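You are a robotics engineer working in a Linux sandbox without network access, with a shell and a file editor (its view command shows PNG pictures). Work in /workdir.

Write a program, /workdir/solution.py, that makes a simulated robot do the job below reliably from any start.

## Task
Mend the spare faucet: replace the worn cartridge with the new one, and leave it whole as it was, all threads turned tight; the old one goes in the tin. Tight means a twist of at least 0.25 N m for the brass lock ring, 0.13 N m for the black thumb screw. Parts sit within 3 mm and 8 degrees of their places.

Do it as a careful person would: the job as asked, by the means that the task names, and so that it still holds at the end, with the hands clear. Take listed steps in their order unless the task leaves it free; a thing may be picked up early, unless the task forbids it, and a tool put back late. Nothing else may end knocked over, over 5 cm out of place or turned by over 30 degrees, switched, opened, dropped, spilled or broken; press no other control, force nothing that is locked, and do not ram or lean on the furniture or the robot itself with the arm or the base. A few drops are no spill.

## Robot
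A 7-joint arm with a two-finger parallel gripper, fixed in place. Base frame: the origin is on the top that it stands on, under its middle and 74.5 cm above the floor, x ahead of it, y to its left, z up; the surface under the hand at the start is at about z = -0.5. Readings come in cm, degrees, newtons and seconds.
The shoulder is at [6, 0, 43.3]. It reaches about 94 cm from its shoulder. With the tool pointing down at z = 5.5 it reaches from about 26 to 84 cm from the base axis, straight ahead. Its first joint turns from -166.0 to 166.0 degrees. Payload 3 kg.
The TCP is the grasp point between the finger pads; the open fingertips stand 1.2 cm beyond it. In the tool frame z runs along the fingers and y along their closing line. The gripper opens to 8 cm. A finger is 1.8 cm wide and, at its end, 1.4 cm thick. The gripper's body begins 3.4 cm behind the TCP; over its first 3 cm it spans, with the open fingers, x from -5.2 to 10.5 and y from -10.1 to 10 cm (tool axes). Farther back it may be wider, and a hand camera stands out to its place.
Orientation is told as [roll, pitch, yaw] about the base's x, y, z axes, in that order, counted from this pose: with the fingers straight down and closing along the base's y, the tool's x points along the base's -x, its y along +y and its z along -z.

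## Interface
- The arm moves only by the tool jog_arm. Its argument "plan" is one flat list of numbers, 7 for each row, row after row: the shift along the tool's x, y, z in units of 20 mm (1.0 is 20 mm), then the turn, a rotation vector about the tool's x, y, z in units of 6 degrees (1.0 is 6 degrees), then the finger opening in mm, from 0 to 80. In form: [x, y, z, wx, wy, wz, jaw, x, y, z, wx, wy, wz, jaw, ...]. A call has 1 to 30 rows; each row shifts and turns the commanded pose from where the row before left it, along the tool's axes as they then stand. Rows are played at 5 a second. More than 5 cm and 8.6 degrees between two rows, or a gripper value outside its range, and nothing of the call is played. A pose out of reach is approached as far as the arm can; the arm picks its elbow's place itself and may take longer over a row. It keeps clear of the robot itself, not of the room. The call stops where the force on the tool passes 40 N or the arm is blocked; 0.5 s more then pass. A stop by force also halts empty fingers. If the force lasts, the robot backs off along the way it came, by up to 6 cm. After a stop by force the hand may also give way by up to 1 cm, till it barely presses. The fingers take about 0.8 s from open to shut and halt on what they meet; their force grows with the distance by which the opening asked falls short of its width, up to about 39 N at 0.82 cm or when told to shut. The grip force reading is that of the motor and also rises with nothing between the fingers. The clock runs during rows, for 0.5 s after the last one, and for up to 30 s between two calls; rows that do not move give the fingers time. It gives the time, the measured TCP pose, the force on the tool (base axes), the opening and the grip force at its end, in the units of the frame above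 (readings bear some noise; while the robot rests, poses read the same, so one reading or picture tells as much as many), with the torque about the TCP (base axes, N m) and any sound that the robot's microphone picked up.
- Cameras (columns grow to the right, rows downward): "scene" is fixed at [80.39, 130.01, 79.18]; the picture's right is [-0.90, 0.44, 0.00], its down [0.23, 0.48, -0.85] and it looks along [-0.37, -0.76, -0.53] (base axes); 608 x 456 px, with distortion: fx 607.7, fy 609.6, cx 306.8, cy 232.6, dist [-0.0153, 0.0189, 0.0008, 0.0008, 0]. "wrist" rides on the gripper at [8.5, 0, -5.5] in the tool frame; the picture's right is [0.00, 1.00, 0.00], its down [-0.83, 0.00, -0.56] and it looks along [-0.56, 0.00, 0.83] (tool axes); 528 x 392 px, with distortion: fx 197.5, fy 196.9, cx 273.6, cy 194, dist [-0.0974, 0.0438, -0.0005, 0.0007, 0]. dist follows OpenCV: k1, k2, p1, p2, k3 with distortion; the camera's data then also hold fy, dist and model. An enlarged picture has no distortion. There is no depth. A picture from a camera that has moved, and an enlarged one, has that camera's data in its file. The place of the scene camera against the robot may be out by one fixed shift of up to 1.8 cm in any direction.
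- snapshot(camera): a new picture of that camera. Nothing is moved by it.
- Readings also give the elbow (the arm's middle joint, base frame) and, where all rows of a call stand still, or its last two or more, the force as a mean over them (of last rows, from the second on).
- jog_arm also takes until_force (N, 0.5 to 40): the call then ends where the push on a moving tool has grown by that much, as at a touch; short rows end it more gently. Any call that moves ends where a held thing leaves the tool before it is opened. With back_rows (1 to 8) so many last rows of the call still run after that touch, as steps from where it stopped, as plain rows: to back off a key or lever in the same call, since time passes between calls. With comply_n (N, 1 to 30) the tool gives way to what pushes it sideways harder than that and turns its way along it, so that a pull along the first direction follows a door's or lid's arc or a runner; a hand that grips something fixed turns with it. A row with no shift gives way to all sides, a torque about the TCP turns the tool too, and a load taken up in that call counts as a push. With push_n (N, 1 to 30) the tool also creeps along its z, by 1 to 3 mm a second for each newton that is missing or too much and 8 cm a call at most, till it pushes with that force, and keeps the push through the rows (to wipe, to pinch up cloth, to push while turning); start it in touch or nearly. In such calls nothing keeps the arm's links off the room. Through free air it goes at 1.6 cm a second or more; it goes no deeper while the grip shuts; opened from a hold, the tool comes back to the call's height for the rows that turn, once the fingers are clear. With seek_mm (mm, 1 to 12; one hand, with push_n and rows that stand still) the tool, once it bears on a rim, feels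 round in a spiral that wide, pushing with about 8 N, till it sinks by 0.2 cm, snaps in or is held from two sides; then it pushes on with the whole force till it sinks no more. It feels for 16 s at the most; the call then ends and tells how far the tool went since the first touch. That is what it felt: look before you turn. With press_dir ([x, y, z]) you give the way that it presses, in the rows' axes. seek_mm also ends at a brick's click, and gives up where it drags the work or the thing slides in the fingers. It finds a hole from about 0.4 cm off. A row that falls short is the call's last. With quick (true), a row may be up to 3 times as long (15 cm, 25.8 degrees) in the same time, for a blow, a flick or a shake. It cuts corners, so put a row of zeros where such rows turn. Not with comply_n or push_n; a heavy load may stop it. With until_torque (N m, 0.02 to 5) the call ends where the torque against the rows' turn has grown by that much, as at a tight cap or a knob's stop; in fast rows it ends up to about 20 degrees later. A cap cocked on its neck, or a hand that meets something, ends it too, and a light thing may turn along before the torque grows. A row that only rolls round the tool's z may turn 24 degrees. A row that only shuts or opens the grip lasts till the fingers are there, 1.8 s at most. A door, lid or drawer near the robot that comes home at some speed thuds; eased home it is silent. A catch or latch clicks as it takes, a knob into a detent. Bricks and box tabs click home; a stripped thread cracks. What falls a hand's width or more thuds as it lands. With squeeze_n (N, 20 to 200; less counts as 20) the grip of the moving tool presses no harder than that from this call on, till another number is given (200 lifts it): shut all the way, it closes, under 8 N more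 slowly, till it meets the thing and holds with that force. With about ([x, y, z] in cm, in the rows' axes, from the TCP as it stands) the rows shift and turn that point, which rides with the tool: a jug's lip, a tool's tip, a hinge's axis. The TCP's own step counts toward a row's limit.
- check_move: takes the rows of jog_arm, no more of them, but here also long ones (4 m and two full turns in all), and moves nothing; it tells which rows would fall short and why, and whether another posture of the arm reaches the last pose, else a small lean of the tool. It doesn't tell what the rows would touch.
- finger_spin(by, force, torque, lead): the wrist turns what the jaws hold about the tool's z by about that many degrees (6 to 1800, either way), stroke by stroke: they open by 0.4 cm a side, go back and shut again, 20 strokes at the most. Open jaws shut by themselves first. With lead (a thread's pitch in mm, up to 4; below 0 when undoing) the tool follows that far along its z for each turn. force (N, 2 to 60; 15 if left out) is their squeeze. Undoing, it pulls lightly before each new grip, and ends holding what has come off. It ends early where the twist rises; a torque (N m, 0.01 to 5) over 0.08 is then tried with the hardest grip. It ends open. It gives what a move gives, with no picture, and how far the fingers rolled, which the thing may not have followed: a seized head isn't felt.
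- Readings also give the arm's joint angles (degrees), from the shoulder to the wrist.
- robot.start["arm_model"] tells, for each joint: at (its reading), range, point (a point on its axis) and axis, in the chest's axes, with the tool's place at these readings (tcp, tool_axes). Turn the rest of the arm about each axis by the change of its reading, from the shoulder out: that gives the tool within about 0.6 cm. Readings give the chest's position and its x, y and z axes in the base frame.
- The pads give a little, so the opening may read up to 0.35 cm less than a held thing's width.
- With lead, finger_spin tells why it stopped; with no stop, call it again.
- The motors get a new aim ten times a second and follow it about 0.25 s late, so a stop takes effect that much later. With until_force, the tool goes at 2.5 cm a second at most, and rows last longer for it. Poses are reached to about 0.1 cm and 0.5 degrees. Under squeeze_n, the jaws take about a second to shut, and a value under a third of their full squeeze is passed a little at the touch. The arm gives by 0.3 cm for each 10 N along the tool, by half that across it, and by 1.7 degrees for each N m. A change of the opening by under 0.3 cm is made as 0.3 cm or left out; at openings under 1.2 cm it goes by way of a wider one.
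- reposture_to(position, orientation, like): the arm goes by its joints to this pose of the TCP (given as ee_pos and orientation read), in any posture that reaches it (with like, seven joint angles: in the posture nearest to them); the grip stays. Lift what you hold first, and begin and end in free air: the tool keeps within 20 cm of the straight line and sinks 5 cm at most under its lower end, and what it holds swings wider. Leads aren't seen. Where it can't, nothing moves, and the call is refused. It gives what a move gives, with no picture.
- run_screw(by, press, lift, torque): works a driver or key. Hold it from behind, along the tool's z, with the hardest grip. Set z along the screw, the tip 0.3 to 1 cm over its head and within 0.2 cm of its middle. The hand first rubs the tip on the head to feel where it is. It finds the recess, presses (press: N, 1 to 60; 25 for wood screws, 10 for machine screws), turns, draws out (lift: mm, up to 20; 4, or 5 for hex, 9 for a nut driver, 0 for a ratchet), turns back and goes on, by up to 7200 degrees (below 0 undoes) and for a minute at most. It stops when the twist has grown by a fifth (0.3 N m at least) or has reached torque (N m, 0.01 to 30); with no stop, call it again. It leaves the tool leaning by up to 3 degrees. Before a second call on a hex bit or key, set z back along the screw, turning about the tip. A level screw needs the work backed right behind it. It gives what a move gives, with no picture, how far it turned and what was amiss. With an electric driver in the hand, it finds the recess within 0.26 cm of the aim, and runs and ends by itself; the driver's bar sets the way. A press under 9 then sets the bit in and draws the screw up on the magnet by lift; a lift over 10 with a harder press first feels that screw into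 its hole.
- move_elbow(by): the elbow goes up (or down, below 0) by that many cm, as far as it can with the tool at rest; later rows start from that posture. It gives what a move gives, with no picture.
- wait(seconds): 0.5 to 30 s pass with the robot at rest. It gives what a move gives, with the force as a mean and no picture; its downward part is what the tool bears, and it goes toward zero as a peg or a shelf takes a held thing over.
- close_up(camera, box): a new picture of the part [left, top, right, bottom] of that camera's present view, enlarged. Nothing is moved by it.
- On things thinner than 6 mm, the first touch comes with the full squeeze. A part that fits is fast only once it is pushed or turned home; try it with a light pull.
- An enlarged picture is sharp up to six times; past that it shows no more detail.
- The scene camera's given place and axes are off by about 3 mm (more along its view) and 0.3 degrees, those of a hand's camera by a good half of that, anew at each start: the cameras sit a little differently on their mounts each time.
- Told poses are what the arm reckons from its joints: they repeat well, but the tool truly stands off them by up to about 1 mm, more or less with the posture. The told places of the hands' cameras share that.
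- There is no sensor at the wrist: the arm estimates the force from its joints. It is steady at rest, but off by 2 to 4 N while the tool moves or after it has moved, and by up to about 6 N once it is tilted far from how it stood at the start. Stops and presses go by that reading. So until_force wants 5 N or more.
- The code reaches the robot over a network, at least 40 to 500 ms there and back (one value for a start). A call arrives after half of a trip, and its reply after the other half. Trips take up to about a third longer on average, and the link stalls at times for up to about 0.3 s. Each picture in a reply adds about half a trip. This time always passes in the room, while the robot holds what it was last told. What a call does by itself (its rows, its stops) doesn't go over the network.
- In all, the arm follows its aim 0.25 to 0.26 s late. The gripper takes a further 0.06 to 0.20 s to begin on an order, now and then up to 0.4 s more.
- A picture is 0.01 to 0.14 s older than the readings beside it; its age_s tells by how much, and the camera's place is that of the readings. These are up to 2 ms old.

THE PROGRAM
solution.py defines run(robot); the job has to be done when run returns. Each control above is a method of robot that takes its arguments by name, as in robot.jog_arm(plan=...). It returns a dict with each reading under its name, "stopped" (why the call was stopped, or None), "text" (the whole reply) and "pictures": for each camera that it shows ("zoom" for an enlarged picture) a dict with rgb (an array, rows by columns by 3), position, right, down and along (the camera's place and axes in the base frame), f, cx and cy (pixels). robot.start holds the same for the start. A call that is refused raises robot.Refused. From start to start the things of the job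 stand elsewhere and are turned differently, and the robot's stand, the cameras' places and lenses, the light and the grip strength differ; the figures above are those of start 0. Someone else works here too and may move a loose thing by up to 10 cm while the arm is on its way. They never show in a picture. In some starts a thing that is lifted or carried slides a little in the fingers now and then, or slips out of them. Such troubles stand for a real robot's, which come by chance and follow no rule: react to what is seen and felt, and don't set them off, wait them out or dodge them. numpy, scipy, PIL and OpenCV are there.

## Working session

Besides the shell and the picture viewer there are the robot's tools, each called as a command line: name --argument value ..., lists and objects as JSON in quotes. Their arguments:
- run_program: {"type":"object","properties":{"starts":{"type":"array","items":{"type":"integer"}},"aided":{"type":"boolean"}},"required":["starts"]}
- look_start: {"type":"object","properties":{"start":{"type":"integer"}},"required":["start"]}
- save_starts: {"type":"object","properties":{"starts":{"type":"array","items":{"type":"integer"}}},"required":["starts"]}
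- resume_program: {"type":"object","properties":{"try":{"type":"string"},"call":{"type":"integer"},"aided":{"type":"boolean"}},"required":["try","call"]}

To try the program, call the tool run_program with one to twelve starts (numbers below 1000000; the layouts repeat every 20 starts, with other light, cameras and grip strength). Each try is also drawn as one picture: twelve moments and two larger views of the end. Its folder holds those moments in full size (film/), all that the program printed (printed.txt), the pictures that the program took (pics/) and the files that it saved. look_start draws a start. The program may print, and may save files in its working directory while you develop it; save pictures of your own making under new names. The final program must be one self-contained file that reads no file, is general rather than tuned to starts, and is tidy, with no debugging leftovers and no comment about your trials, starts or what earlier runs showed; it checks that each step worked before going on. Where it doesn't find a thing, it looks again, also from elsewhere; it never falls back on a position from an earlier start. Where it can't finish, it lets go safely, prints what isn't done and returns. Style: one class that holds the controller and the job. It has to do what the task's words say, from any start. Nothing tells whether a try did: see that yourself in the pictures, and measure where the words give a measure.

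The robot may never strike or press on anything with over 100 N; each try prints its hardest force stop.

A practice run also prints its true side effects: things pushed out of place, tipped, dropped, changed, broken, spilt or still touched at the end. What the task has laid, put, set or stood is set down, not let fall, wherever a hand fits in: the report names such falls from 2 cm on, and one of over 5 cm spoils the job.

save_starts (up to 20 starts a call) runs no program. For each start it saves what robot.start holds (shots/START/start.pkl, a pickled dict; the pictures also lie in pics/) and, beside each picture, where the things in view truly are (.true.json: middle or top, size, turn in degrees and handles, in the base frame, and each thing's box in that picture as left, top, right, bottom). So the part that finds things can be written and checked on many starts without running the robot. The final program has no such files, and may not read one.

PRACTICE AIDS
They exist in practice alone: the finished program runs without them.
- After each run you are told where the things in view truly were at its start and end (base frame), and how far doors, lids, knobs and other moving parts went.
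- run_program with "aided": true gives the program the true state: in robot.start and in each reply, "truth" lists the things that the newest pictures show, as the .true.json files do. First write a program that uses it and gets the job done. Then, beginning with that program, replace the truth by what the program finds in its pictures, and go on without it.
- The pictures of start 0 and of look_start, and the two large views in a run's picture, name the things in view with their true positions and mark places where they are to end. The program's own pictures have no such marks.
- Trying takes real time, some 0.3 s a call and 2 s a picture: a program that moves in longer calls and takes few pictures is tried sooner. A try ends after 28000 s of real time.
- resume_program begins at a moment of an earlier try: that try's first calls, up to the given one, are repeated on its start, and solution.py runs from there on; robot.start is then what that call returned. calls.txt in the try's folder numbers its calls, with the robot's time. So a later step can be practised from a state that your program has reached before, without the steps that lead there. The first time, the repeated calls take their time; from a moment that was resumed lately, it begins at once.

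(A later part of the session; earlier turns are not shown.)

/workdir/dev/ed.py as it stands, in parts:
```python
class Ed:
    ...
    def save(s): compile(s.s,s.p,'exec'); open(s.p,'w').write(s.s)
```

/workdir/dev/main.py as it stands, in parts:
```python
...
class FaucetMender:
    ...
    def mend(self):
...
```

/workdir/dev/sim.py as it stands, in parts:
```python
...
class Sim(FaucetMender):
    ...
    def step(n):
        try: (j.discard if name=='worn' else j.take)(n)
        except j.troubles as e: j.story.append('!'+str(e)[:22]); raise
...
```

View /tmp/s166.png

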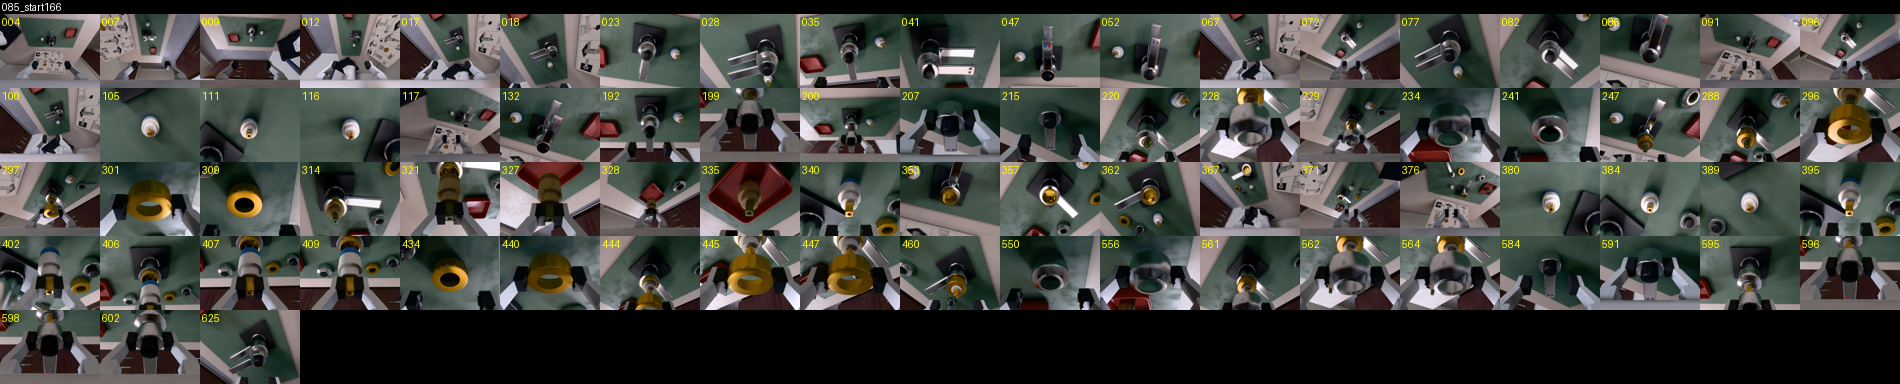

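```bash
cd /workdir; awk '$1>=341 && $1<=366' runs/085_start160/calls.txt | sed 's/ s / /; s/jog_arm//' | tr '\n' ';'; echo; awk '$1>=342 && $1<=368' runs/085_start168/calls.txt | sed 's/ s / /; s/jog_arm//' | tr '\n' ';'; echo; cat dev/harness.py | head -120
```

```text
341 615.6 close_up;342 617.6 ;343 618.6 ;344 620.7 ;345 622.5 ;346 624.6 ;347 626.7 ;348 628.8 ;349 630.9 ;350 632.9 ;351 634.0 ;352 634.9 ;353 636.4 ;354 637.7 ;355 638.8 ;356 638.9 check_move;357 640.2 ;358 641.5 ;359 643.6 ;360 646.1 ;361 647.4 ;362 648.5 ;363 649.0 check_move;364 652.3 ;365 658.1 ;366 658.3 close_up;
342 592.5 close_up;343 594.4 ;344 595.4 ;345 597.4 ;346 599.4 ;347 601.4 ;348 603.5 ;349 605.3 ;350 607.1 ;351 609.0 ;352 610.6 ;353 612.0 ;354 613.0 ;355 614.5 ;356 615.7 ;357 616.7 ;358 616.9 check_move;359 620.3 ;360 621.7 ;361 623.8 ;362 626.6 ;363 627.9 ;364 628.9 ;365 629.4 check_move;366 631.8 ;367 637.8 ;368 637.9 close_up;


# ================================================================ DEV HARNESS
import pickle, traceback, time, base64, zlib, sys
NAMES = {'new cartridge': 'new', 'worn cartridge': 'worn', 'tap lever': 'lever', 'chrome dome': 'dome', 'black thumb screw': 'screw', 'brass lock ring': 'ring', 'spare faucet': 'faucet', 'scrap': 'tin', 'tap parts board': 'board'}
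CENTRE = {'new': (0, 0, 3.55), 'worn': (0, 0, 3.55), 'lever': (3.27, 0, 1.35), 'dome': (0, 0, 1.38), 'screw': (0, 0, 1.17), 'ring': (0, 0, .85), 'faucet': (3.13, 0, 5.0), 'tin': (0, 0, .45)}
KEEP = ('aim', 'opening', 'lens', 'mount', 'mount_error', 'tints', 'floor', 'scale', 'furniture', 'board', 'board_size', 'tin_size', 'places', 'threaded')
LOG = open('log.txt', 'w'); PICS = []; LAST = {}; JOINTS = []
np.set_printoptions(suppress=True, precision=2, linewidth=200)
_locate, _study = locate, study
def study(picture, *a):
    d = dict(picture); d['rgb'] = cv2.imencode('.jpg', picture['rgb'], [1, 95])[1]
    PICS.append(dict(pic=d, args=a[:2], tag='', camera='wrist')); v = _study(picture, *a); v.id = len(PICS) - 1; return v
_loose = locate_loose
def locate(*a):
    LAST['r'] = r = _locate(*a); return r
def locate_loose(views, n, solids, guesses, scatter):
    t0 = time.process_time(); r = _loose(views, n, solids, guesses, scatter); f = sys._getframe(1)
    j = f.f_locals['self']; ids = [v.id for v in views]
    PICS[ids[0]].update(tag=f'{n} {f.f_locals["carrier"]} {r[0]:.2f}', name=n, scatter=scatter, guesses=guesses, result=r, ids=ids)
    j.log('  hunch', ids[0], n, f.f_locals['carrier'], r[0], j.error(n, r[1]), f'{time.process_time() - t0:.1f}s')
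    return r
class Proxy:
    def __init__(self, robot): self._r = robot; self.n = 0; self.start = robot.start; self.Refused = robot.Refused; self.job = None
    def __getattr__(self, k):
        f = getattr(self._r, k)
        def g(**a):
            j = self.job
            if k == 'jog_arm' and j and j.held() and getattr(j, 'drop_in', None) is not None:
                rows = np.reshape(a['plan'], (-1, 7)); j.drop_in -= len(rows) * 0.2
                if j.drop_in < 0:
                    keep = max(1, int(len(rows) + j.drop_in / 0.2)); rows = np.vstack([rows, np.zeros((3, 7))])[:keep + 3]; rows[keep - 1:, 6] = 10 * j.state['width'] + 4; j.drop_in = None
                    self.n += 2; f(plan=rows.ravel().tolist()); r = dict(f(plan=[0.0] * 7)); r['stopped'] = 'the held thing left the tool'; j.log('DROP', j.held(), (inv(j.board) @ shift(*r['ee_pos']))[:3, 3]); j.dropped = j.held()
                    return r
            if self.n > CONFIG.get('most', 1e9): raise Done()
            self.n += 1; r = f(**a)
            if self.job: self.job.absorb(k, a, r)
            return r
        return g
class Done(BaseException): pass
class Dev(FaucetMender):
    def log(self, *a): print(self.robot.n, f"{self.state['clock']:.0f}s", *[round(float(v), 3) if isinstance(v, (float, np.floating)) else v for v in a], file=LOG, flush=True)
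    def absorb(self, k, a, r):
        if 'elbow' in r and self.board is not None: self.elbows.append(apply(inv(self.pose('faucet')), np.array([r['elbow']]))[0, 0])
        if 'joint angles' in r: JOINTS.append((self.robot.n, k, r['joint angles'], r['elbow'], r['ee_pos'], r['orientation']))
        if r.get('heard'): self.log('heard', r['heard'])
        if k == 'check_move' and 'fall short' in r['text']: self.log('check', r['text'][:130])
        if r.get('stopped') and "row's line" not in r['stopped']: self.log('STOP', r['stopped'][:70], r.get('the tool went since the first touch', ''), r['moment'][2], r['joint angles'][6])
        if k == 'move_elbow': self.log('TUCK', apply(inv(self.board), np.array([self.state['elbow'], r['elbow']]))[:, 0], r['joint angles'], np.subtract(r['ee_pos'], self.state['ee_pos']))
        if k == 'reposture_to': self.log('elbow', self.state['joint angles'][2], r['joint angles'][2], np.subtract(r['ee_pos'], self.state['ee_pos']), r['clock'] - self.state['clock'])
        for t in r.get('truth') or []:
            n = NAMES.get(t['name'])
            if n:
                t['c'] = np.array(t.get('centre', t.get('top'))); o = self.T.get(n); self.T[n] = t
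                if o is not None and n in self.places and 'hand' not in self.chain(n) and norm(o['c'] - t['c']) > 0.9: self.log('!! MOVED', n, o['c'], t['c'], t.get('tilt'), 'tool', self.tool[:3, 3])
    def error(self, n, pose):
        if n not in self.T: return ''
        t = self.T[n]; e = apply(pose, np.array([CENTRE[n]]) * self.scale)[0] - t['c']; p = {'new': 90, 'worn': 90, 'tin': 180}.get(n, 360)
        tilt = np.degrees(np.arccos(np.clip(pose[2, 2], -1, 1)))
        return f"err {e} tilt {tilt:.1f}/{t.get('tilt')}" + ('' if n in ('ring', 'dome', 'screw') else f" yaw {(heading(pose) - t['yaw'] + 90 + p / 2) % p - p / 2:.1f}")
    def yaws(self):
        T = self.T
        if all(n in T for n in ('faucet', 'lever', 'new')): f = T['faucet']['yaw']; return f"F{f:.0f} L{(T['lever']['yaw'] - f + 180) % 360 - 180:.0f}/{T['lever']['tilt']} N{(T['new']['yaw'] - f + 45) % 90 - 45:.0f}"
    def snap(self):
        d = {k: getattr(self, k) for k in KEEP}; d['lens'] = {**self.lens, 'rgb': self.lens['rgb'].shape}; d['furniture'] = self.furniture[2:]; d['tin'] = self.solids.get('tin')
        return pickle.loads(pickle.dumps(d))
    def restore(self, d):
        vars(self).update(d); self.lens = {**self.lens, 'rgb': np.zeros(self.lens['rgb'], np.uint8)}; self.furniture = STAND + self.furniture
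        self.solids = faucet_solids(self.scale)
        if d['tin']: self.solids['tin'] = d['tin']
    def look(self, *a):
        v = super().look(*a); s = self.snap(); s['furniture'] = []
        PICS[-1].update(snap=s, tool=self.tool, width=self.state['width'], truth=dict(self.T), tag='wide'); return v
    def see(self, name, scatter, guesses=None, *a):
        c = self.places[name][0]; before = self.pose(name); t0 = time.process_time(); ok = super().see(name, scatter, guesses, *a); score, pose = LAST['r']
        PICS[-1].update(tag=f'{name} {c} {score:.2f}', name=name, scatter=scatter, guesses=guesses, result=(score, pose))
        d = inv(self.tool) @ pose @ inv(before) @ self.tool
        self.log('see' if ok else 'MISS', f'#{len(PICS) - 1}', name, c, score, self.error(name, pose), f'chg {d[:3, 3]} {rotvec(d).round(1)}' if c == 'hand' else '', f'{time.process_time() - t0:.1f}s')
        return ok
    def see_tin(self):
        ok = super().see_tin(); self.log('tin', f'#{len(PICS) - 1}', ok, ok and (self.error('tin', self.pose('tin')), self.tin_size * 2), self.T.get('tin', {}).get('size')); return ok
    def find_board(self):
        super().find_board(); t = self.T.get('board', {}); self.log('board', self.board[:2, 3], heading(self.board), self.board_size * 2, t.get('c'), t.get('yaw'), t.get('size'))
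    def calibrate(self):
        super().calibrate(); self.log('CAL', self.scale, 'floor', self.floor, self.T.get('faucet', {}).get('foot_top_z'), self.error('dome', self.pose('dome')), self.mount_error[:3, 3], rotvec(self.mount_error))
    def press(self, name, *a, **k):
        h = super().press(name, *a, **k); self.log('PRESS', name, h, self.T.get(name, {}).get('tilt'), self.yaws()); return h
    def grip(self, goal, width, squeeze=200):
        name = sys._getframe(1).f_locals.get('name')
        if sys._getframe(1).f_code.co_name == 'pick': self.drop_in = CONFIG.get('drops', {}).pop(self.key, None)
        try: super().grip(goal, width, squeeze)
        finally: self.log('grip' if sys._getframe(1).f_code.co_name == 'pick' else '  stroke', name, self.state['width'] / self.scale, self.state['grip_force'], (inv(goal) @ self.tool)[:3, 3], self.state['contact_force'], self.T.get(name, {}).get('yaw'), self.yaws())
    def pick(self, name, *a):
        r = super().pick(name, *a); self.log('  lifted' if r else 'NOGRASP', name, len(a[0]), self.state['contact_force']); return r
    def pull(self, *a):
        r = super().pull(*a); self.log('  pull' if r else '!! PULL', self.held(), self.height(self.held()), self.state['contact_force']); return r
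    def shove(self, name):
        p = self.pose(name); self.log('DRAG', name, (inv(self.pose('faucet')) @ p)[:3, 3]); super().shove(name); self.log('DRAG to', (inv(self.pose('faucet')) @ self.pose(name))[:3, 3])
    def survey(self):
        super().survey(); self.log('SURVEY', self.scale, 'floor', self.floor, self.T.get('faucet', {}).get('foot_top_z'))
    def approach(self, goals, costs, lift, target=None):
        t0 = time.process_time(); i = super().approach(goals, costs, lift, target); g = goals[i]
        if len(goals) > 3: self.log('approach', len(goals), 'wrist', round(wrist_turn(g)), 'lean', round(np.degrees(np.arccos(min(1, -g[2, 2])))), 'gap', self.clearance([g], target), 'at', (inv(self.board) @ g)[:2, 3], 'r', round(radius(g)), f'{time.process_time() - t0:.1f}s')
        return i
    def twist(self, *a):
        r = super().twist(*a); self.log('  twist', r, *a); return r
    def steer(self, goal, speed, force):
        ok = super().steer(goal, speed, force)
        if self.held(): n = self.held(); self.log('  steer', ok, 'h', self.height(n), 'off', (self.pose(n) - self.seat(n))[:2, 3], self.state['contact_force'], 'tilt', self.T.get(n, {}).get('tilt'))
        return ok
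    def release(self, carrier, pose):
        n = self.held(); self.log('release', n, carrier, 'dz', self.pose(n)[2, 3] - pose[2, 3], self.state['contact_force'], 'tilt', self.T.get(n, {}).get('tilt'), self.yaws()); super().release(carrier, pose)
    def attempt(self, step, *a):
        key = ' '.join([step.__name__, *a])
        self.key = key
        if self.skip:
            if key != self.skip: return None
            self.skip = None
        self.log('====', key, 'elbow', self.elbows and np.array([min(self.elbows), max(self.elbows), self.elbows[-1]]).round()); self.elbows = []; abs(self.state['joint angles'][2]) > 50 and self.log('!! POSTURE', self.state['joint angles']); self.states[key] = (self.robot.n, self.snap())
        if key == CONFIG.get('stop'): raise Done()
```

```bash
cd /workdir; cat > solution.py <<'E'
def run(robot):
    s = robot.start
    print(s['stopped'], s['contact_force'], s['ee_pos'])
E
```

```text
(no output)
```

resume_program --try "085_start160" --call 351

```text
start 160: the program ran to its end; ended at 634 s after 0 calls; force stops 1, the hardest at 40 N; side effects: bt new is still touched; picture: runs/086_start160/film.png
truly, at the start (base frame, cm): new cartridge middle [30.3, 18.6, 4.0], turned -57.0 degrees; tap lever middle [36.9, 33.5, 13.9], turned -138.0 degrees; chrome dome middle [39.1, 31.0, 10.9], turned -138.0 degrees; black thumb screw middle [39.1, 31.0, 14.4], turned -138.0 degrees; scrap top [48.4, 51.6, 0.9], turned -138.0 degrees; spare faucet middle [37.0, 33.4, 5.5], turned -138.0 degrees; tap parts board middle [35.6, 35.0, 0.0], turned -138.0 degrees
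truly, at the end (base frame, cm): new cartridge middle [39.1, 31.1, 10.4], turned 42.0 degrees; tap lever middle [19.7, 30.6, 1.8], turned -93.0 degrees; brass lock ring middle [24.6, 37.5, 1.3], turned 98.0 degrees; chrome dome middle [51.5, 40.5, 1.9], turned -138.0 degrees; black thumb screw middle [23.0, 30.4, 2.4], turned -89.0 degrees; worn cartridge middle [48.3, 51.6, 4.5], turned 176.0 degrees; scrap top [48.4, 51.6, 0.9], turned -138.0 degrees; spare faucet middle [37.0, 33.4, 5.5], turned -138.0 degrees; tap parts board middle [35.5, 35.0, 0.0], turned -138.0 degrees; tap leaflet middle [51.2, 8.4, 13.4], turned -136.0 degrees; tin middle [48.4, 51.6, 1.8], turned -138.0 degrees
None [-1.4, -4.0, 23.2] [39.17, 31.03, 13.57]
```

resume_program --try "085_start168" --call 353

```text
start 168: the program ran to its end; ended at 612 s after 0 calls; force stops 0; side effects: bt new is still touched; picture: runs/087_start168/film.png
truly, at the start (base frame, cm): new cartridge middle [33.9, 27.0, 4.3], turned 116.0 degrees; tap lever middle [48.2, 40.5, 14.2], turned -139.0 degrees; chrome dome middle [50.4, 38.0, 11.2], turned -139.0 degrees; black thumb screw middle [50.4, 38.0, 14.7], turned -139.0 degrees; scrap top [59.7, 58.5, 1.1], turned -139.0 degrees; tap leaflet middle [65.3, 21.0, 12.9], turned -139.0 degrees; spare faucet middle [48.3, 40.4, 5.8], turned -139.0 degrees; tap parts board middle [46.9, 42.1, 0.2], turned -139.0 degrees
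truly, at the end (base frame, cm): new cartridge middle [50.4, 38.0, 10.7], turned 131.0 degrees; tap lever middle [24.7, 35.1, 2.1], turned 132.0 degrees; brass lock ring middle [47.2, 54.9, 1.6], turned -10.0 degrees; chrome dome middle [36.1, 37.0, 2.1], turned 177.0 degrees; black thumb screw middle [22.2, 32.8, 2.6], turned 48.0 degrees; worn cartridge middle [58.0, 57.2, 4.7], turned -95.0 degrees; scrap top [59.7, 58.5, 1.1], turned -139.0 degrees; spare faucet middle [48.3, 40.4, 5.8], turned -139.0 degrees; tap parts board middle [46.9, 42.1, 0.2], turned -139.0 degrees; tap leaflet middle [65.3, 21.0, 12.9], turned -139.0 degrees; tin middle [59.7, 58.5, 2.1], turned -139.0 degrees
None [-1.0, -4.3, 22.2] [50.44, 37.93, 13.92]
```

```bash
cd /workdir; cp solution.py dev/peek.py; cp dev/main.py solution.py
```

```text
(no output)
```

```bash
cd /workdir; grep -l "passed its limit" runs/0[4-8]*/log.txt | tr '\n' ' '; echo; for f in $(grep -l "passed its limit" runs/0[5-8]*/log.txt | tail -14); do echo $f; grep -B1 -A1 "passed its limit" $f | cut -c1-150 | head -4; done
```

```text
runs/041_start51/log.txt runs/041_start52/log.txt runs/041_start55/log.txt runs/044_start12/log.txt runs/044_start15/log.txt runs/047_start33/log.txt runs/051_start86/log.txt runs/051_start87/log.txt runs/051_start89/log.txt runs/053_start27/log.txt runs/053_start32/log.txt runs/065_start43/log.txt runs/065_start48/log.txt runs/065_start54/log.txt runs/075_start70/log.txt 
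runs/051_start86/log.txt
444 923s   steer False h 2.666 off [ 0.02 -0.01] [0.7, 0.2, 0.8] tilt 1
445 923s STOP stopped in row 23: the force on the tool passed its limit at 40 N (the  -0.01 -3.1
445 929s release new faucet dz -0.163 [0.2, 1.1, 0.1] tilt 0 F-127 L91/0 N0
runs/051_start87/log.txt
342 705s approach 4 wrist -36 lean 0 gap [1.49] at [-5.63  0.  ] r 52 0.1s
344 708s STOP stopped in row 15: the force on the tool passed its limit at 40 N (the  -0.25 1.5
345 713s PRESS new 0.035 0 F-145 L-44/0 N0
runs/051_start89/log.txt
374 640s   steer False h 2.713 off [ 0.02 -0.02] [-0.3, -0.6, 0.1] tilt 1
375 640s STOP stopped in row 24: the force on the tool passed its limit at 69 N (the  0.02 7.7
375 646s release new faucet dz -0.157 [-1.6, 1.0, 1.1] tilt 0 F-169 L-45/0 N-1
runs/053_start27/log.txt
523 912s   steer False h 2.83 off [-0.01  0.04] [0.6, -1.7, -1.7] tilt 0
525 919s STOP stopped in row 18: the force on the tool passed its limit at 50 N (the  0.14 -6.8
525 923s release new faucet dz -0.15 [0.7, -0.6, -2.1] tilt 0 F-144 L-38/0 N-1
runs/053_start32/log.txt
303 546s see #50 ring hand 0.633 err [-0.05 -0.05 -0.19] tilt 0.6/0 chg [ 0.01  0.   -0.01] [-0.3 -0.4 -0. ] 0.6s
306 548s STOP stopped in row 7: the force on the tool passed its limit at 40 N (the   0.02 -34.7
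306 550s release ring room dz -0.195 [-0.4, 0.2, 0.2] tilt 0 F-101 L66/0 N28
runs/065_start43/log.txt
443 961s   steer False h 2.884 off [ 0.02 -0.1 ] [-2.1, 0.4, -1.4] tilt 0
445 968s STOP stopped in row 19: the force on the tool passed its limit at 82 N (the  0.19 9.0
445 973s release new faucet dz -0.066 [-2.0, -1.4, -0.6] tilt 0 F-142 L45/0 N0
runs/065_start48/log.txt
217 406s see #36 lever hand 0.502 err [-0.12  0.01  0.04] tilt 0.4/1 yaw 0.1 chg [-0.03  0.01  0.03] [ 0.2  0.1 -0.1] 0.8s
220 409s STOP stopped in row 6: the force on the tool passed its limit at 40 N (the   -0.05 15.5
220 411s release lever room dz 0.102 [0.2, 0.0, -0.3] tilt 1 F-139 L-90/1 N-15
runs/065_start54/log.txt
1281 2187s elbow 19.6 8.9 [-0.08  0.04  0.05] 1.2
1284 2191s STOP stopped in row 10: the force on the tool passed its limit at 40 N (the  0.03 -96.7
1285 2195s PRESS lever -0.008 4 F-147 L-1/4 N-1
runs/075_start70/log.txt
646 1012s approach 4 wrist 40 lean 0 gap [1.38] at [-5.58  0.32] r 48 0.0s
648 1015s STOP stopped in row 24: the force on the tool passed its limit at 56 N (the  -0.08 -71.1
649 1021s PRESS new 0.01 0 F-102 L45/0 N0
```

```bash
cd /workdir; python3 - <<'E'
for run,a,b in (('085_start160',40,341),('085_start168',355,680)):
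    L=[l.split() for l in open(f'runs/{run}/calls.txt')]
    out=[]
    for p,c in zip(L,L[1:]):
        n=int(c[0])
        if a<=n<=b:
            d=float(c[1])-float(p[1])
            out.append({'jog_arm':f'{d:.1f}','close_up':f'\n[{n}]','check_move':'c','reposture_to':'r'}.get(c[3],c[3]))
    print(run,' '.join(out))
E
```

```text
085_start160 2.1 0.9 
[42] 4.2 c 5.3 3.9 2.1 3.3 1.2 c 3.5 0.9 
[53] c 4.1 0.8 
[57] c 4.3 0.9 
[61] c 4.1 0.9 
[65] c 4.1 0.8 
[69] c 1.7 0.9 
[73] c 4.1 0.9 
[77] c 4.1 0.9 
[81] c 1.8 0.9 
[85] c 4.1 0.9 
[89] c 4.0 r 0.9 
[94] 
[95] c 4.0 r 6.7 3.2 2.1 2.5 1.3 1.2 c 4.9 0.9 
[108] 3.0 0.8 2.7 1.1 2.5 1.0 1.3 0.9 0.9 1.7 3.6 1.7 2.7 0.9 0.9 1.6 4.1 1.1 2.7 0.8 0.9 1.7 4.9 1.1 2.6 0.9 0.9 1.7 3.6 1.6 1.0 2.7 0.9 0.9 1.4 4.9 1.7 1.1 2.7 0.9 0.8 1.5 4.9 1.6 1.0 2.8 0.9 1.0 1.6 6.5 1.5 1.3 2.7 0.9 0.9 1.7 4.8 1.9 1.3 1.1 1.5 1.0 c 2.8 r r 1.7 
[176] 2.8 2.9 1.8 2.5 1.2 1.5 
[183] 
[184] c 2.5 r r 6.1 
[190] 1.7 1.0 1.8 0.9 1.0 1.3 
[197] 2.0 c 4.0 1.7 
[202] 2.5 2.9 1.8 2.5 1.4 3.3 
[209] 
[210] c 2.5 6.1 
[214] 1.6 1.1 1.8 0.9 1.1 1.3 
[221] 1.8 c 4.9 r 1.7 
[227] 2.3 0.9 2.9 1.5 2.5 1.1 1.4 0.8 0.9 1.7 5.0 1.5 2.6 0.9 0.9 1.5 3.7 1.2 2.7 0.9 0.9 1.6 3.9 1.1 2.8 0.9 0.9 1.6 5.3 1.4 1.0 2.7 0.9 0.9 1.6 4.1 1.4 1.5 2.7 0.8 0.9 1.7 6.1 1.6 1.8 1.1 1.5 0.8 c 3.9 r 0.8 
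[280] 2.4 2.7 1.6 2.4 0.9 3.5 
[287] 
[288] c 2.4 6.1 
[292] 1.4 1.1 2.0 0.9 1.0 1.3 
[299] 2.0 c 4.2 0.9 
[304] 2.2 2.9 1.3 2.5 2.6 1.5 
[311] c 3.1 3.6 
[315] 
[316] 1.5 2.5 2.3 0.8 1.1 1.3 
[323] 1.5 c 4.1 2.1 
[328] 1.6 2.3 1.2 1.5 0.9 
[334] c 4.3 0.8 
[338] 
[339] 1.5 
[341]
085_start168 1.5 1.2 1.0 c 3.4 1.4 2.1 2.8 1.3 1.0 c 2.4 6.0 
[368] 1.3 2.3 1.5 1.4 0.9 
[374] c 3.4 0.8 
[378] 
[379] 1.3 
[381] 3.0 1.0 2.7 0.8 1.0 1.4 0.8 c 4.0 r 0.9 
[393] 2.2 0.8 2.6 1.6 0.9 7.4 1.2 2.5 0.8 0.8 1.6 0.9 8.2 1.2 2.5 0.8 0.8 1.4 0.9 6.2 1.0 2.6 0.8 0.8 1.5 0.8 7.0 1.0 2.5 0.8 0.8 1.6 0.9 6.2 1.0 2.6 0.8 0.8 1.5 0.8 5.9 1.0 0.9 0.8 0.8 0.9 0.8 0.8 0.9 0.8 0.8 0.8 1.1 0.8 0.8 1.8 0.8 0.8 0.9 0.8 0.8 0.8 1.1 0.8 0.8 0.8 1.8 0.8 0.8 1.0 1.5 1.0 c 1.4 0.8 2.1 2.8 1.2 1.3 c 2.3 5.4 
[476] 1.5 2.0 1.8 1.4 0.9 
[482] c 3.2 0.8 
[486] 
[487] 1.5 
[489] 2.7 1.0 4.0 0.9 1.0 1.2 1.2 c 1.4 0.9 2.0 6.6 2.2 1.2 1.3 c 3.5 5.8 
[508] 1.6 2.0 1.8 1.4 0.9 
[514] c 4.5 0.8 
[518] 
[519] 1.5 
[521] 1.7 1.0 3.4 
[525] 1.5 1.0 1.2 1.1 c 1.2 0.9 2.0 3.0 1.3 1.0 c 2.2 0.8 2.0 2.5 1.2 1.2 c 3.8 1.0 
[547] 2.9 0.9 2.6 1.6 0.9 2.8 1.0 0.9 0.8 0.8 0.9 0.8 0.8 0.8 0.9 0.8 0.8 1.1 0.8 0.8 1.1 0.8 0.8 0.8 0.9 0.8 0.8 0.9 0.8 0.8 0.9 1.0 1.5 0.8 0.8 1.7 0.8 6.2 1.0 2.5 0.8 0.8 1.6 0.9 6.2 1.2 2.4 0.9 0.8 1.6 0.8 6.3 1.2 2.5 0.8 0.8 1.4 0.9 6.6 1.0 2.5 0.8 0.8 1.6 0.9 6.2 1.0 2.5 0.8 0.8 1.4 0.9 7.4 1.0 2.5 0.8 0.8 1.6 0.9 6.8 1.1 0.8 0.8 0.9 0.8 0.8 0.8 0.9 0.8 0.8 0.9 1.0 0.8 0.8 1.3 0.8 0.8 0.8 0.9 0.8 0.8 0.9 0.8 0.8 0.9 1.0 1.0 0.8 0.9 1.0 0.8 0.8 0.9 0.8 0.8 0.9 0.8 0.8 0.8 0.9 1.0 1.4 1.2 c 2.4 0.9 2.0 2.6 1.2 0.8 1.1
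```

```bash
cd /workdir; cat > dev/thin.py <<'E'


import traceback
class Thin(FaucetMender):
    def where(self, frames): return '>'.join(f.name for f in frames if f.name not in ('read', 'where', 'run', 'mend', 'attempt', 'logged', '<module>') and f.filename == __file__)
    def read(self, reply):
        super().read(reply)
        if 'passed its limit' in (reply.get('stopped') or ''):
            print(round(reply['clock']), 'STOP', self.key, self.where(traceback.extract_stack()), reply['stopped'][:75])
    def attempt(self, step, *a):
        self.key = ' '.join([step.__name__, *a])
        def logged(*a):
            try: step(*a)
            except self.troubles as t:
                print(round(self.state['clock']), 'SETBACK', self.key, str(t)[:60], self.where(traceback.extract_tb(t.__traceback__))); raise
        return super().attempt(logged, *a)
def run(robot): Thin(robot).mend()
E
sed -i 's/ and f.filename == __file__/ and hasattr(self, f.name)/' dev/thin.py; cat dev/main.py dev/thin.py > solution.py; python3 -c "import solution"
```

```text
(no output)
```

run_program --starts '[160,168,172,173,174,175,176,177,178,179,180,181]'

```text
start 160: the program ran to its end; ended at 1227 s after 756 calls; force stops 0; side effects: none; picture: runs/088_start160/film.png
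truly, at the start (base frame, cm): new cartridge middle [30.3, 18.6, 4.0], turned -57.0 degrees; tap lever middle [36.9, 33.5, 13.9], turned -138.0 degrees; chrome dome middle [39.1, 31.0, 10.9], turned -138.0 degrees; black thumb screw middle [39.1, 31.0, 14.4], turned -138.0 degrees; scrap top [48.4, 51.6, 0.9], turned -138.0 degrees; spare faucet middle [37.0, 33.4, 5.5], turned -138.0 degrees; tap parts board middle [35.6, 35.0, 0.0], turned -138.0 degrees
truly, at the end (base frame, cm): tap lever middle [36.9, 33.6, 13.9], turned -139.0 degrees; chrome dome middle [39.1, 31.0, 10.9], turned -138.0 degrees; black thumb screw middle [39.1, 31.0, 14.4], turned 17.0 degrees; worn cartridge middle [48.4, 51.7, 4.5], turned 176.0 degrees; scrap top [48.4, 51.7, 0.9], turned -138.0 degrees; spare faucet middle [37.0, 33.4, 5.5], turned -139.0 degrees; tap parts board middle [35.5, 35.1, 0.0], turned -138.0 degrees; tap leaflet middle [51.2, 8.4, 13.4], turned -136.0 degrees; tin middle [48.4, 51.7, 1.8], turned -138.0 degrees
The faucet is mended.

start 168: the program ran to its end; ended at 1191 s after 765 calls; force stops 0; side effects: none; picture: runs/088_start168/film.png
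truly, at the start (base frame, cm): new cartridge middle [33.9, 27.0, 4.3], turned 116.0 degrees; tap lever middle [48.2, 40.5, 14.2], turned -139.0 degrees; chrome dome middle [50.4, 38.0, 11.2], turned -139.0 degrees; black thumb screw middle [50.4, 38.0, 14.7], turned -139.0 degrees; scrap top [59.7, 58.5, 1.1], turned -139.0 degrees; tap leaflet middle [65.3, 21.0, 12.9], turned -139.0 degrees; spare faucet middle [48.3, 40.4, 5.8], turned -139.0 degrees; tap parts board middle [46.9, 42.1, 0.2], turned -139.0 degrees
truly, at the end (base frame, cm): tap lever middle [48.2, 40.4, 14.2], turned -140.0 degrees; chrome dome middle [50.4, 37.9, 11.2], turned -160.0 degrees; black thumb screw middle [50.4, 37.9, 14.7], turned -91.0 degrees; worn cartridge middle [58.3, 57.3, 4.7], turned -93.0 degrees; scrap top [59.7, 58.6, 1.1], turned -139.0 degrees; spare faucet middle [48.4, 40.3, 5.8], turned -140.0 degrees; tap parts board middle [46.9, 42.1, 0.2], turned -139.0 degrees; tap leaflet middle [65.3, 21.0, 12.9], turned -139.0 degrees; tin middle [59.7, 58.6, 2.1], turned -139.0 degrees
The faucet is mended.

start 172: the program ran to its end; ended at 1038 s after 620 calls; force stops 0; side effects: none; picture: runs/088_start172/film.png
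truly, at the start (base frame, cm): new cartridge middle [17.0, 26.5, 3.7], turned -163.0 degrees; tap lever middle [16.2, 44.2, 13.0], turned -101.0 degrees; chrome dome middle [19.4, 43.6, 10.2], turned -101.0 degrees; black thumb screw middle [19.4, 43.6, 13.7], turned -38.0 degrees; scrap top [14.3, 65.0, 0.6], turned -101.0 degrees
truly, at the end (base frame, cm): tap lever middle [16.3, 44.2, 13.1], turned -100.0 degrees; chrome dome middle [19.5, 43.6, 10.2], turned -102.0 degrees; black thumb screw middle [19.5, 43.6, 13.6], turned -68.0 degrees; worn cartridge middle [14.3, 65.0, 4.1], turned -56.0 degrees; scrap top [14.3, 65.0, 0.6], turned -101.0 degrees; spare faucet middle [16.5, 44.2, 5.1], turned -102.0 degrees; tap parts board middle [14.2, 44.7, -0.2], turned -101.0 degrees; tap leaflet middle [40.1, 34.8, 12.4], turned -97.0 degrees; tin middle [14.3, 65.0, 1.5], turned -101.0 degrees
The faucet is mended.

start 173: the program ran to its end; ended at 1188 s after 688 calls; force stops 0; side effects: none; picture: runs/088_start173/film.png
truly, at the start (base frame, cm): new cartridge middle [32.0, 13.5, 3.9], turned -140.0 degrees; tap lever middle [42.6, 27.5, 13.3], turned -142.0 degrees; chrome dome middle [44.6, 24.9, 10.5], turned -142.0 degrees; black thumb screw middle [44.6, 24.9, 14.0], turned -70.0 degrees; scrap top [55.6, 45.1, 0.8], turned -142.0 degrees; spare faucet middle [42.7, 27.3, 5.3], turned -142.0 degrees; tap parts board middle [41.3, 29.1, -0.1], turned -142.0 degrees; tap leaflet middle [53.3, 1.8, 13.4], turned -137.0 degrees
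truly, at the end (base frame, cm): tap lever middle [42.8, 27.3, 13.4], turned -143.0 degrees; chrome dome middle [44.7, 24.7, 10.5], turned -143.0 degrees; black thumb screw middle [44.7, 24.7, 13.9], turned -118.0 degrees; worn cartridge middle [55.5, 45.0, 4.3], turned -98.0 degrees; scrap top [55.7, 45.1, 0.8], turned -142.0 degrees; spare faucet middle [42.8, 27.2, 5.3], turned -143.0 degrees; tap parts board middle [41.4, 29.1, -0.1], turned -142.0 degrees; tap leaflet middle [53.3, 1.8, 13.4], turned -137.0 degrees; tin middle [55.7, 45.1, 1.8], turned -142.0 degrees
The faucet is mended.

start 174: the program ran to its end; ended at 1203 s after 722 calls; force stops 0; side effects: none; picture: runs/088_start174/film.png
truly, at the start (base frame, cm): new cartridge middle [46.0, 16.6, 3.7], turned -3.0 degrees; tap lever middle [54.0, 21.9, 13.1], turned -145.0 degrees; chrome dome middle [55.9, 19.3, 10.3], turned -145.0 degrees; black thumb screw middle [55.9, 19.3, 13.8], turned 174.0 degrees; scrap top [68.2, 39.0, 0.6], turned -145.0 degrees
truly, at the end (base frame, cm): tap lever middle [53.8, 21.7, 13.2], turned -141.0 degrees; chrome dome middle [55.9, 19.1, 10.3], turned -59.0 degrees; black thumb screw middle [55.9, 19.1, 13.7], turned -36.0 degrees; worn cartridge middle [68.0, 38.6, 4.1], turned -100.0 degrees; scrap top [68.3, 39.0, 0.6], turned -145.0 degrees; spare faucet middle [54.1, 21.7, 5.2], turned -145.0 degrees; tap parts board middle [52.9, 23.5, -0.2], turned -145.0 degrees; tap leaflet middle [69.1, -2.4, 13.7], turned -154.0 degrees; tin middle [68.3, 39.0, 1.5], turned -145.0 degrees
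The faucet is mended.

start 175: the program ran to its end; ended at 1211 s after 691 calls; force stops 0; side effects: none; picture: runs/088_start175/film.png
truly, at the start (base frame, cm): new cartridge middle [53.3, 7.5, 4.0], turned 175.0 degrees; tap lever middle [56.4, 21.3, 13.3], turned -148.0 degrees; chrome dome middle [58.1, 18.6, 10.5], turned -148.0 degrees; black thumb screw middle [58.1, 18.6, 13.8], turned -148.0 degrees; scrap top [70.9, 37.4, 1.0], turned -148.0 degrees; tap leaflet middle [68.0, -4.6, 12.9], turned -153.0 degrees; spare faucet middle [56.5, 21.2, 5.4], turned -148.0 degrees
truly, at the end (base frame, cm): tap lever middle [56.3, 21.1, 13.3], turned -147.0 degrees; chrome dome middle [58.0, 18.5, 10.5], turned -156.0 degrees; black thumb screw middle [58.0, 18.5, 13.8], turned -93.0 degrees; worn cartridge middle [70.6, 36.9, 4.4], turned -101.0 degrees; scrap top [70.9, 37.3, 1.0], turned -148.0 degrees; spare faucet middle [56.5, 21.1, 5.4], turned -151.0 degrees; tap parts board middle [55.3, 23.0, 0.2], turned -148.0 degrees; tap leaflet middle [68.0, -4.6, 12.9], turned -153.0 degrees; tin middle [70.9, 37.3, 1.9], turned -148.0 degrees
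The faucet is mended.

start 176: the program ran to its end; ended at 1325 s after 780 calls; force stops 0; side effects: none; picture: runs/088_start176/film.png
truly, at the start (base frame, cm): new cartridge middle [35.9, 17.4, 3.9], turned 116.0 degrees; tap lever middle [48.7, 34.4, 13.6], turned -132.0 degrees; chrome dome middle [51.1, 32.2, 10.7], turned -132.0 degrees; black thumb screw middle [51.1, 32.2, 14.2], turned 2.0 degrees; scrap top [57.9, 53.7, 0.7], turned -132.0 degrees; spare faucet middle [48.8, 34.3, 5.4], turned -132.0 degrees; tap leaflet middle [71.1, 13.5, 13.7], turned -141.0 degrees; tap parts board middle [47.1, 35.8, -0.1], turned -132.0 degrees
truly, at the end (base frame, cm): tap lever middle [48.8, 34.5, 13.6], turned -134.0 degrees; chrome dome middle [51.2, 32.2, 10.7], turned -48.0 degrees; black thumb screw middle [51.2, 32.2, 14.1], turned -109.0 degrees; worn cartridge middle [58.1, 53.5, 4.3], turned -86.0 degrees; scrap top [58.0, 53.7, 0.7], turned -132.0 degrees; spare faucet middle [48.9, 34.3, 5.4], turned -133.0 degrees; tap parts board middle [47.2, 35.8, -0.1], turned -132.0 degrees; tap leaflet middle [71.1, 13.5, 13.7], turned -141.0 degrees; tin middle [58.0, 53.7, 1.7], turned -132.0 degrees
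946 SETBACK fit lever a part slipped out of the fingers fit>insert>reach>approach>travel>play
The faucet is mended.

start 177: the program ran to its end; ended at 1874 s after 928 calls; force stops 0; side effects: none; picture: runs/088_start177/film.png
truly, at the start (base frame, cm): new cartridge middle [45.5, 23.4, 3.5], turned 94.0 degrees; tap lever middle [55.2, 26.4, 12.9], turned -147.0 degrees; chrome dome middle [57.0, 23.7, 10.1], turned -147.0 degrees; black thumb screw middle [57.0, 23.7, 13.6], turned -128.0 degrees; scrap top [69.2, 42.5, 0.4], turned -147.0 degrees; tap leaflet middle [71.9, 1.8, 12.6], turned -139.0 degrees; spare faucet middle [55.3, 26.3, 4.9], turned -147.0 degrees
truly, at the end (base frame, cm): tap lever middle [55.4, 26.5, 13.0], turned -149.0 degrees; chrome dome middle [57.0, 23.7, 10.1], turned -96.0 degrees; black thumb screw middle [57.0, 23.7, 13.5], turned -86.0 degrees; worn cartridge middle [69.1, 42.5, 3.9], turned -101.0 degrees; scrap top [69.2, 42.5, 0.4], turned -147.0 degrees; spare faucet middle [55.4, 26.2, 4.9], turned -147.0 degrees; tap parts board middle [54.2, 28.1, -0.4], turned -147.0 degrees; tap leaflet middle [71.9, 1.8, 12.6], turned -139.0 degrees; tin middle [69.2, 42.5, 1.3], turned -147.0 degrees
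447 SETBACK remove dome a part slipped out of the fingers remove>park>set_down>approach>travel>go>play
763 SETBACK fit new a part slipped out of the fingers fit>insert>reach>approach>travel>play
The faucet is mended.

start 178: the program ran to its end; ended at 1001 s after 644 calls; force stops 0; side effects: none; picture: runs/088_start178/film.png
truly, at the start (base frame, cm): new cartridge middle [42.4, 3.1, 3.6], turned 171.0 degrees; tap lever middle [56.0, 13.5, 13.1], turned -166.0 degrees; chrome dome middle [56.8, 10.4, 10.2], turned -166.0 degrees; black thumb screw middle [56.8, 10.4, 13.6], turned -166.0 degrees; scrap top [74.8, 24.2, 0.4], turned -166.0 degrees; tap leaflet middle [55.0, -12.9, 13.2], turned -165.0 degrees; spare faucet middle [56.1, 13.4, 5.0], turned -166.0 degrees; tap parts board middle [55.6, 15.5, -0.4], turned -166.0 degrees
truly, at the end (base frame, cm): tap lever middle [56.1, 13.5, 13.1], turned -168.0 degrees; chrome dome middle [56.8, 10.3, 10.2], turned -167.0 degrees; black thumb screw middle [56.8, 10.3, 13.6], turned -60.0 degrees; worn cartridge middle [74.7, 24.1, 3.9], turned -122.0 degrees; scrap top [74.8, 24.2, 0.4], turned -166.0 degrees; spare faucet middle [56.1, 13.3, 5.0], turned -167.0 degrees; tap parts board middle [55.6, 15.6, -0.4], turned -166.0 degrees; tap leaflet middle [55.0, -12.9, 13.2], turned -165.0 degrees; tin middle [74.8, 24.2, 1.3], turned -166.0 degrees
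The faucet is mended.

start 179: the program ran to its end; ended at 1161 s after 641 calls; force stops 1, the hardest at 40 N; side effects: none; picture: runs/088_start179/film.png
truly, at the start (base frame, cm): new cartridge middle [44.5, 25.9, 3.6], turned 103.0 degrees; tap lever middle [49.1, 40.6, 13.3], turned -133.0 degrees; chrome dome middle [51.5, 38.4, 10.3], turned -133.0 degrees; black thumb screw middle [51.5, 38.4, 13.8], turned -68.0 degrees; scrap top [58.6, 59.5, 0.5], turned -133.0 degrees; spare faucet middle [49.3, 40.5, 5.1], turned -133.0 degrees; tap parts board middle [47.6, 42.1, -0.4], turned -133.0 degrees; tap leaflet middle [69.7, 22.2, 12.4], turned -132.0 degrees; tin middle [58.6, 59.5, 1.4], turned -133.0 degrees
truly, at the end (base frame, cm): tap lever middle [49.2, 40.6, 13.3], turned -136.0 degrees; chrome dome middle [51.6, 38.3, 10.3], turned -155.0 degrees; black thumb screw middle [51.6, 38.3, 13.8], turned 8.0 degrees; worn cartridge middle [57.0, 58.1, 4.0], turned -90.0 degrees; scrap top [58.6, 59.5, 0.5], turned -133.0 degrees; spare faucet middle [49.3, 40.5, 5.1], turned -135.0 degrees; tap parts board middle [47.7, 42.1, -0.4], turned -133.0 degrees; tap leaflet middle [69.7, 22.2, 12.4], turned -132.0 degrees; tin middle [58.6, 59.5, 1.4], turned -133.0 degrees
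214 STOP survey survey>touch>steer>go>play stopped in row 10: the force on the tool passed its limit at 40 N (the read
The faucet is mended.

start 180: the program ran to its end; ended at 1122 s after 754 calls; force stops 0; side effects: none; picture: runs/088_start180/film.png
truly, at the start (base frame, cm): new cartridge middle [30.3, 18.6, 4.0], turned -57.0 degrees; tap lever middle [36.9, 33.5, 13.9], turned -138.0 degrees; chrome dome middle [39.1, 31.0, 10.9], turned -138.0 degrees; black thumb screw middle [39.1, 31.0, 14.4], turned -138.0 degrees; scrap top [48.4, 51.6, 0.9], turned -138.0 degrees; spare faucet middle [37.0, 33.4, 5.5], turned -138.0 degrees; tap parts board middle [35.6, 35.0, 0.0], turned -138.0 degrees; tap leaflet middle [51.2, 8.4, 13.4], turned -136.0 degrees; tin middle [48.4, 51.6, 1.8], turned -138.0 degrees
truly, at the end (base frame, cm): tap lever middle [36.9, 33.5, 13.9], turned -140.0 degrees; chrome dome middle [39.1, 31.0, 10.9], turned -138.0 degrees; black thumb screw middle [39.1, 31.0, 14.4], turned 19.0 degrees; worn cartridge middle [48.7, 51.6, 4.5], turned 180.0 degrees; scrap top [48.4, 51.6, 0.9], turned -138.0 degrees; spare faucet middle [37.0, 33.4, 5.5], turned -139.0 degrees; tap parts board middle [35.5, 35.0, 0.0], turned -138.0 degrees; tap leaflet middle [51.2, 8.4, 13.4], turned -136.0 degrees; tin middle [48.4, 51.6, 1.8], turned -138.0 degrees
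The faucet is mended.

start 181: the program ran to its end; ended at 1390 s after 722 calls; force stops 0; side effects: none; picture: runs/088_start181/film.png
truly, at the start (base frame, cm): new cartridge middle [21.2, 30.7, 3.5], turned -32.0 degrees; tap lever middle [21.1, 47.2, 13.1], turned -101.0 degrees; chrome dome middle [24.3, 46.5, 10.2], turned -101.0 degrees; black thumb screw middle [24.3, 46.5, 13.7], turned 116.0 degrees; scrap top [19.2, 69.1, 0.3], turned -101.0 degrees; tap leaflet middle [46.1, 34.2, 13.0], turned -100.0 degrees; spare faucet middle [21.2, 47.1, 4.9], turned -101.0 degrees; tap parts board middle [19.0, 47.6, -0.5], turned -101.0 degrees
truly, at the end (base frame, cm): tap lever middle [21.1, 46.9, 13.1], turned -98.0 degrees; chrome dome middle [24.3, 46.4, 10.2], turned -103.0 degrees; black thumb screw middle [24.3, 46.4, 13.6], turned -106.0 degrees; worn cartridge middle [19.0, 69.1, 3.8], turned -55.0 degrees; scrap top [19.2, 69.1, 0.3], turned -101.0 degrees; spare faucet middle [21.3, 47.1, 4.9], turned -102.0 degrees; tap parts board middle [19.0, 47.6, -0.5], turned -101.0 degrees; tap leaflet middle [46.1, 34.2, 13.0], turned -100.0 degrees; tin middle [19.2, 69.1, 1.1], turned -101.0 degrees
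The faucet is mended.
```

```bash
cd /workdir; cp dev/main.py solution.py; python3 - <<'E'
from PIL import Image
fs=['084_start159/pics/423','084_start159/pics/428','084_start159/pics/443','084_start149/pics/371','084_start149/pics/376','084_start150/pics/403','084_start149/pics/246','084_start149/pics/895','084_start159/pics/417']
im=Image.new('RGB',(528*3,392*3))
for i,f in enumerate(fs):
    p=Image.open(f'runs/{f}_zoom.png').convert('RGB')
    im.paste(p.resize((528,392)).point(lambda v:255*(v/255)**0.7),(528*(i%3),392*(i//3)))
im.save('/tmp/sym.png')
E
```

```text
(no output)
```

View /tmp/sym.png

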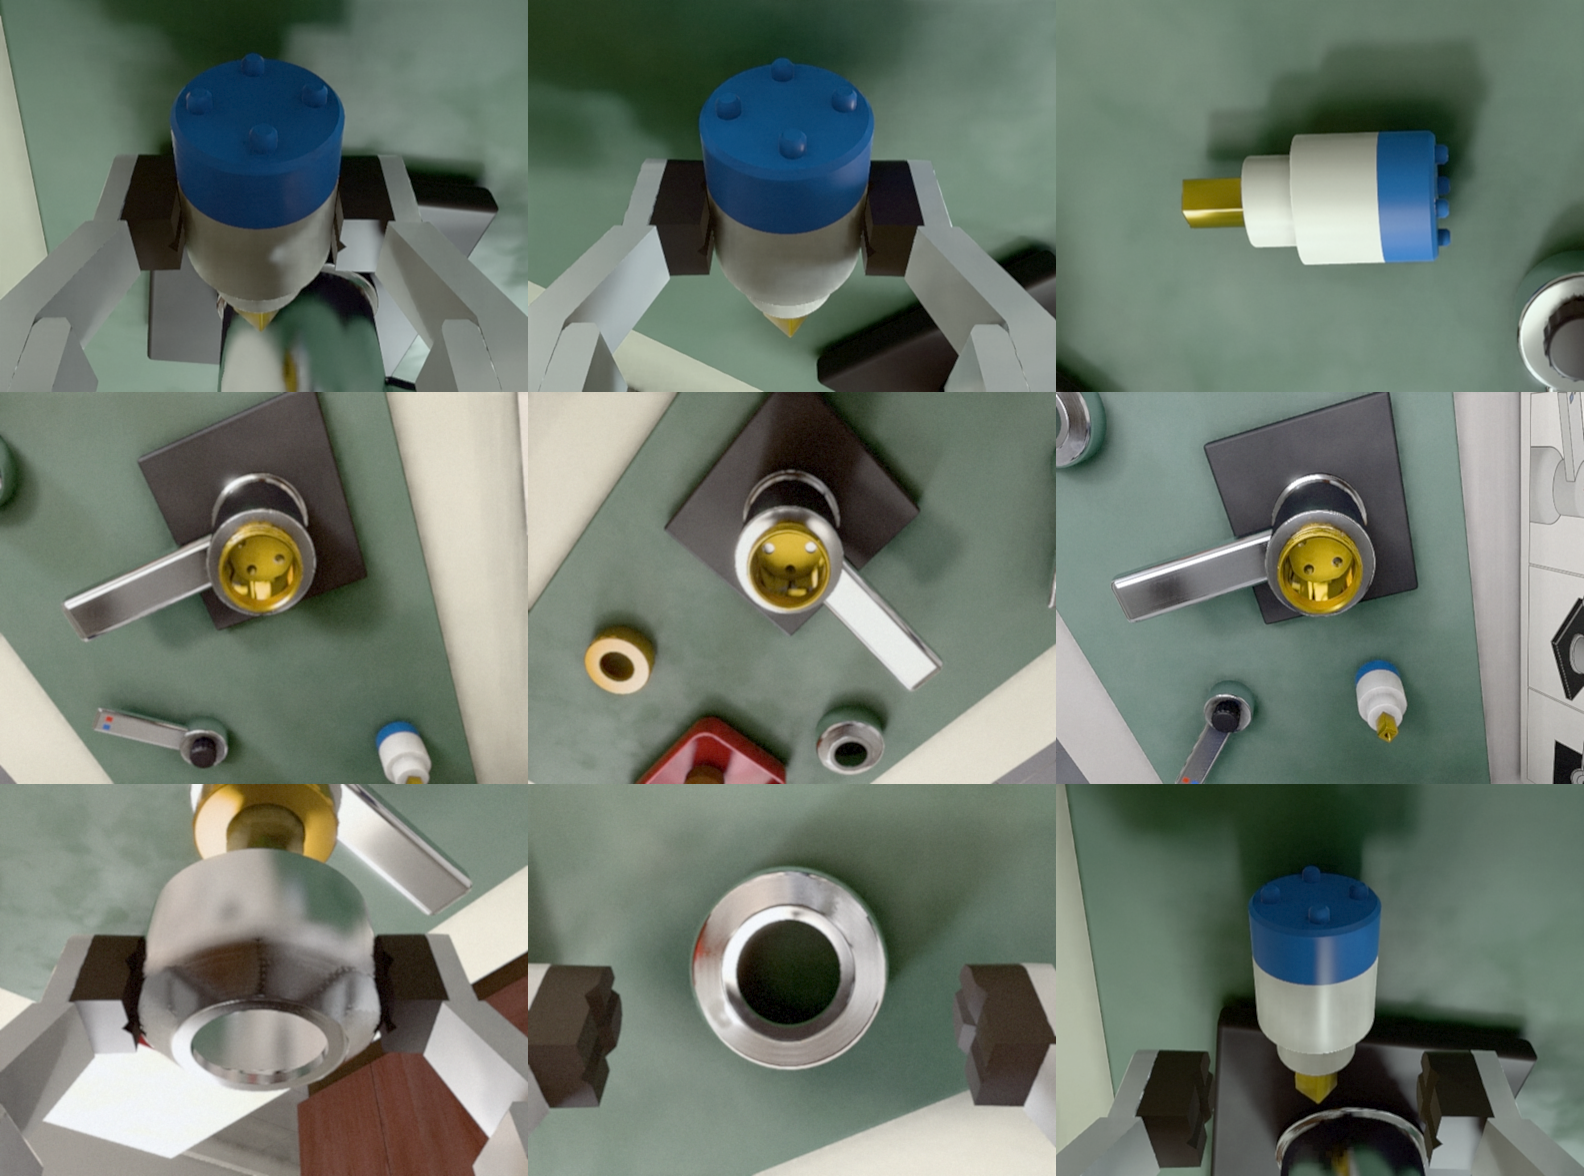

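```bash
cd /workdir; cmp solution.py runs/085_start160/solution.py && echo "identical to the tested file"; grep -n -i -E "open\(|print\(|truth|pickle|start [0-9]|todo|debug" solution.py
```

```text
identical to the tested file
1386:        print(f'Not done ({setback}): ' + '; '.join(step[0] for step in steps) if steps else 'The faucet is mended.')
```

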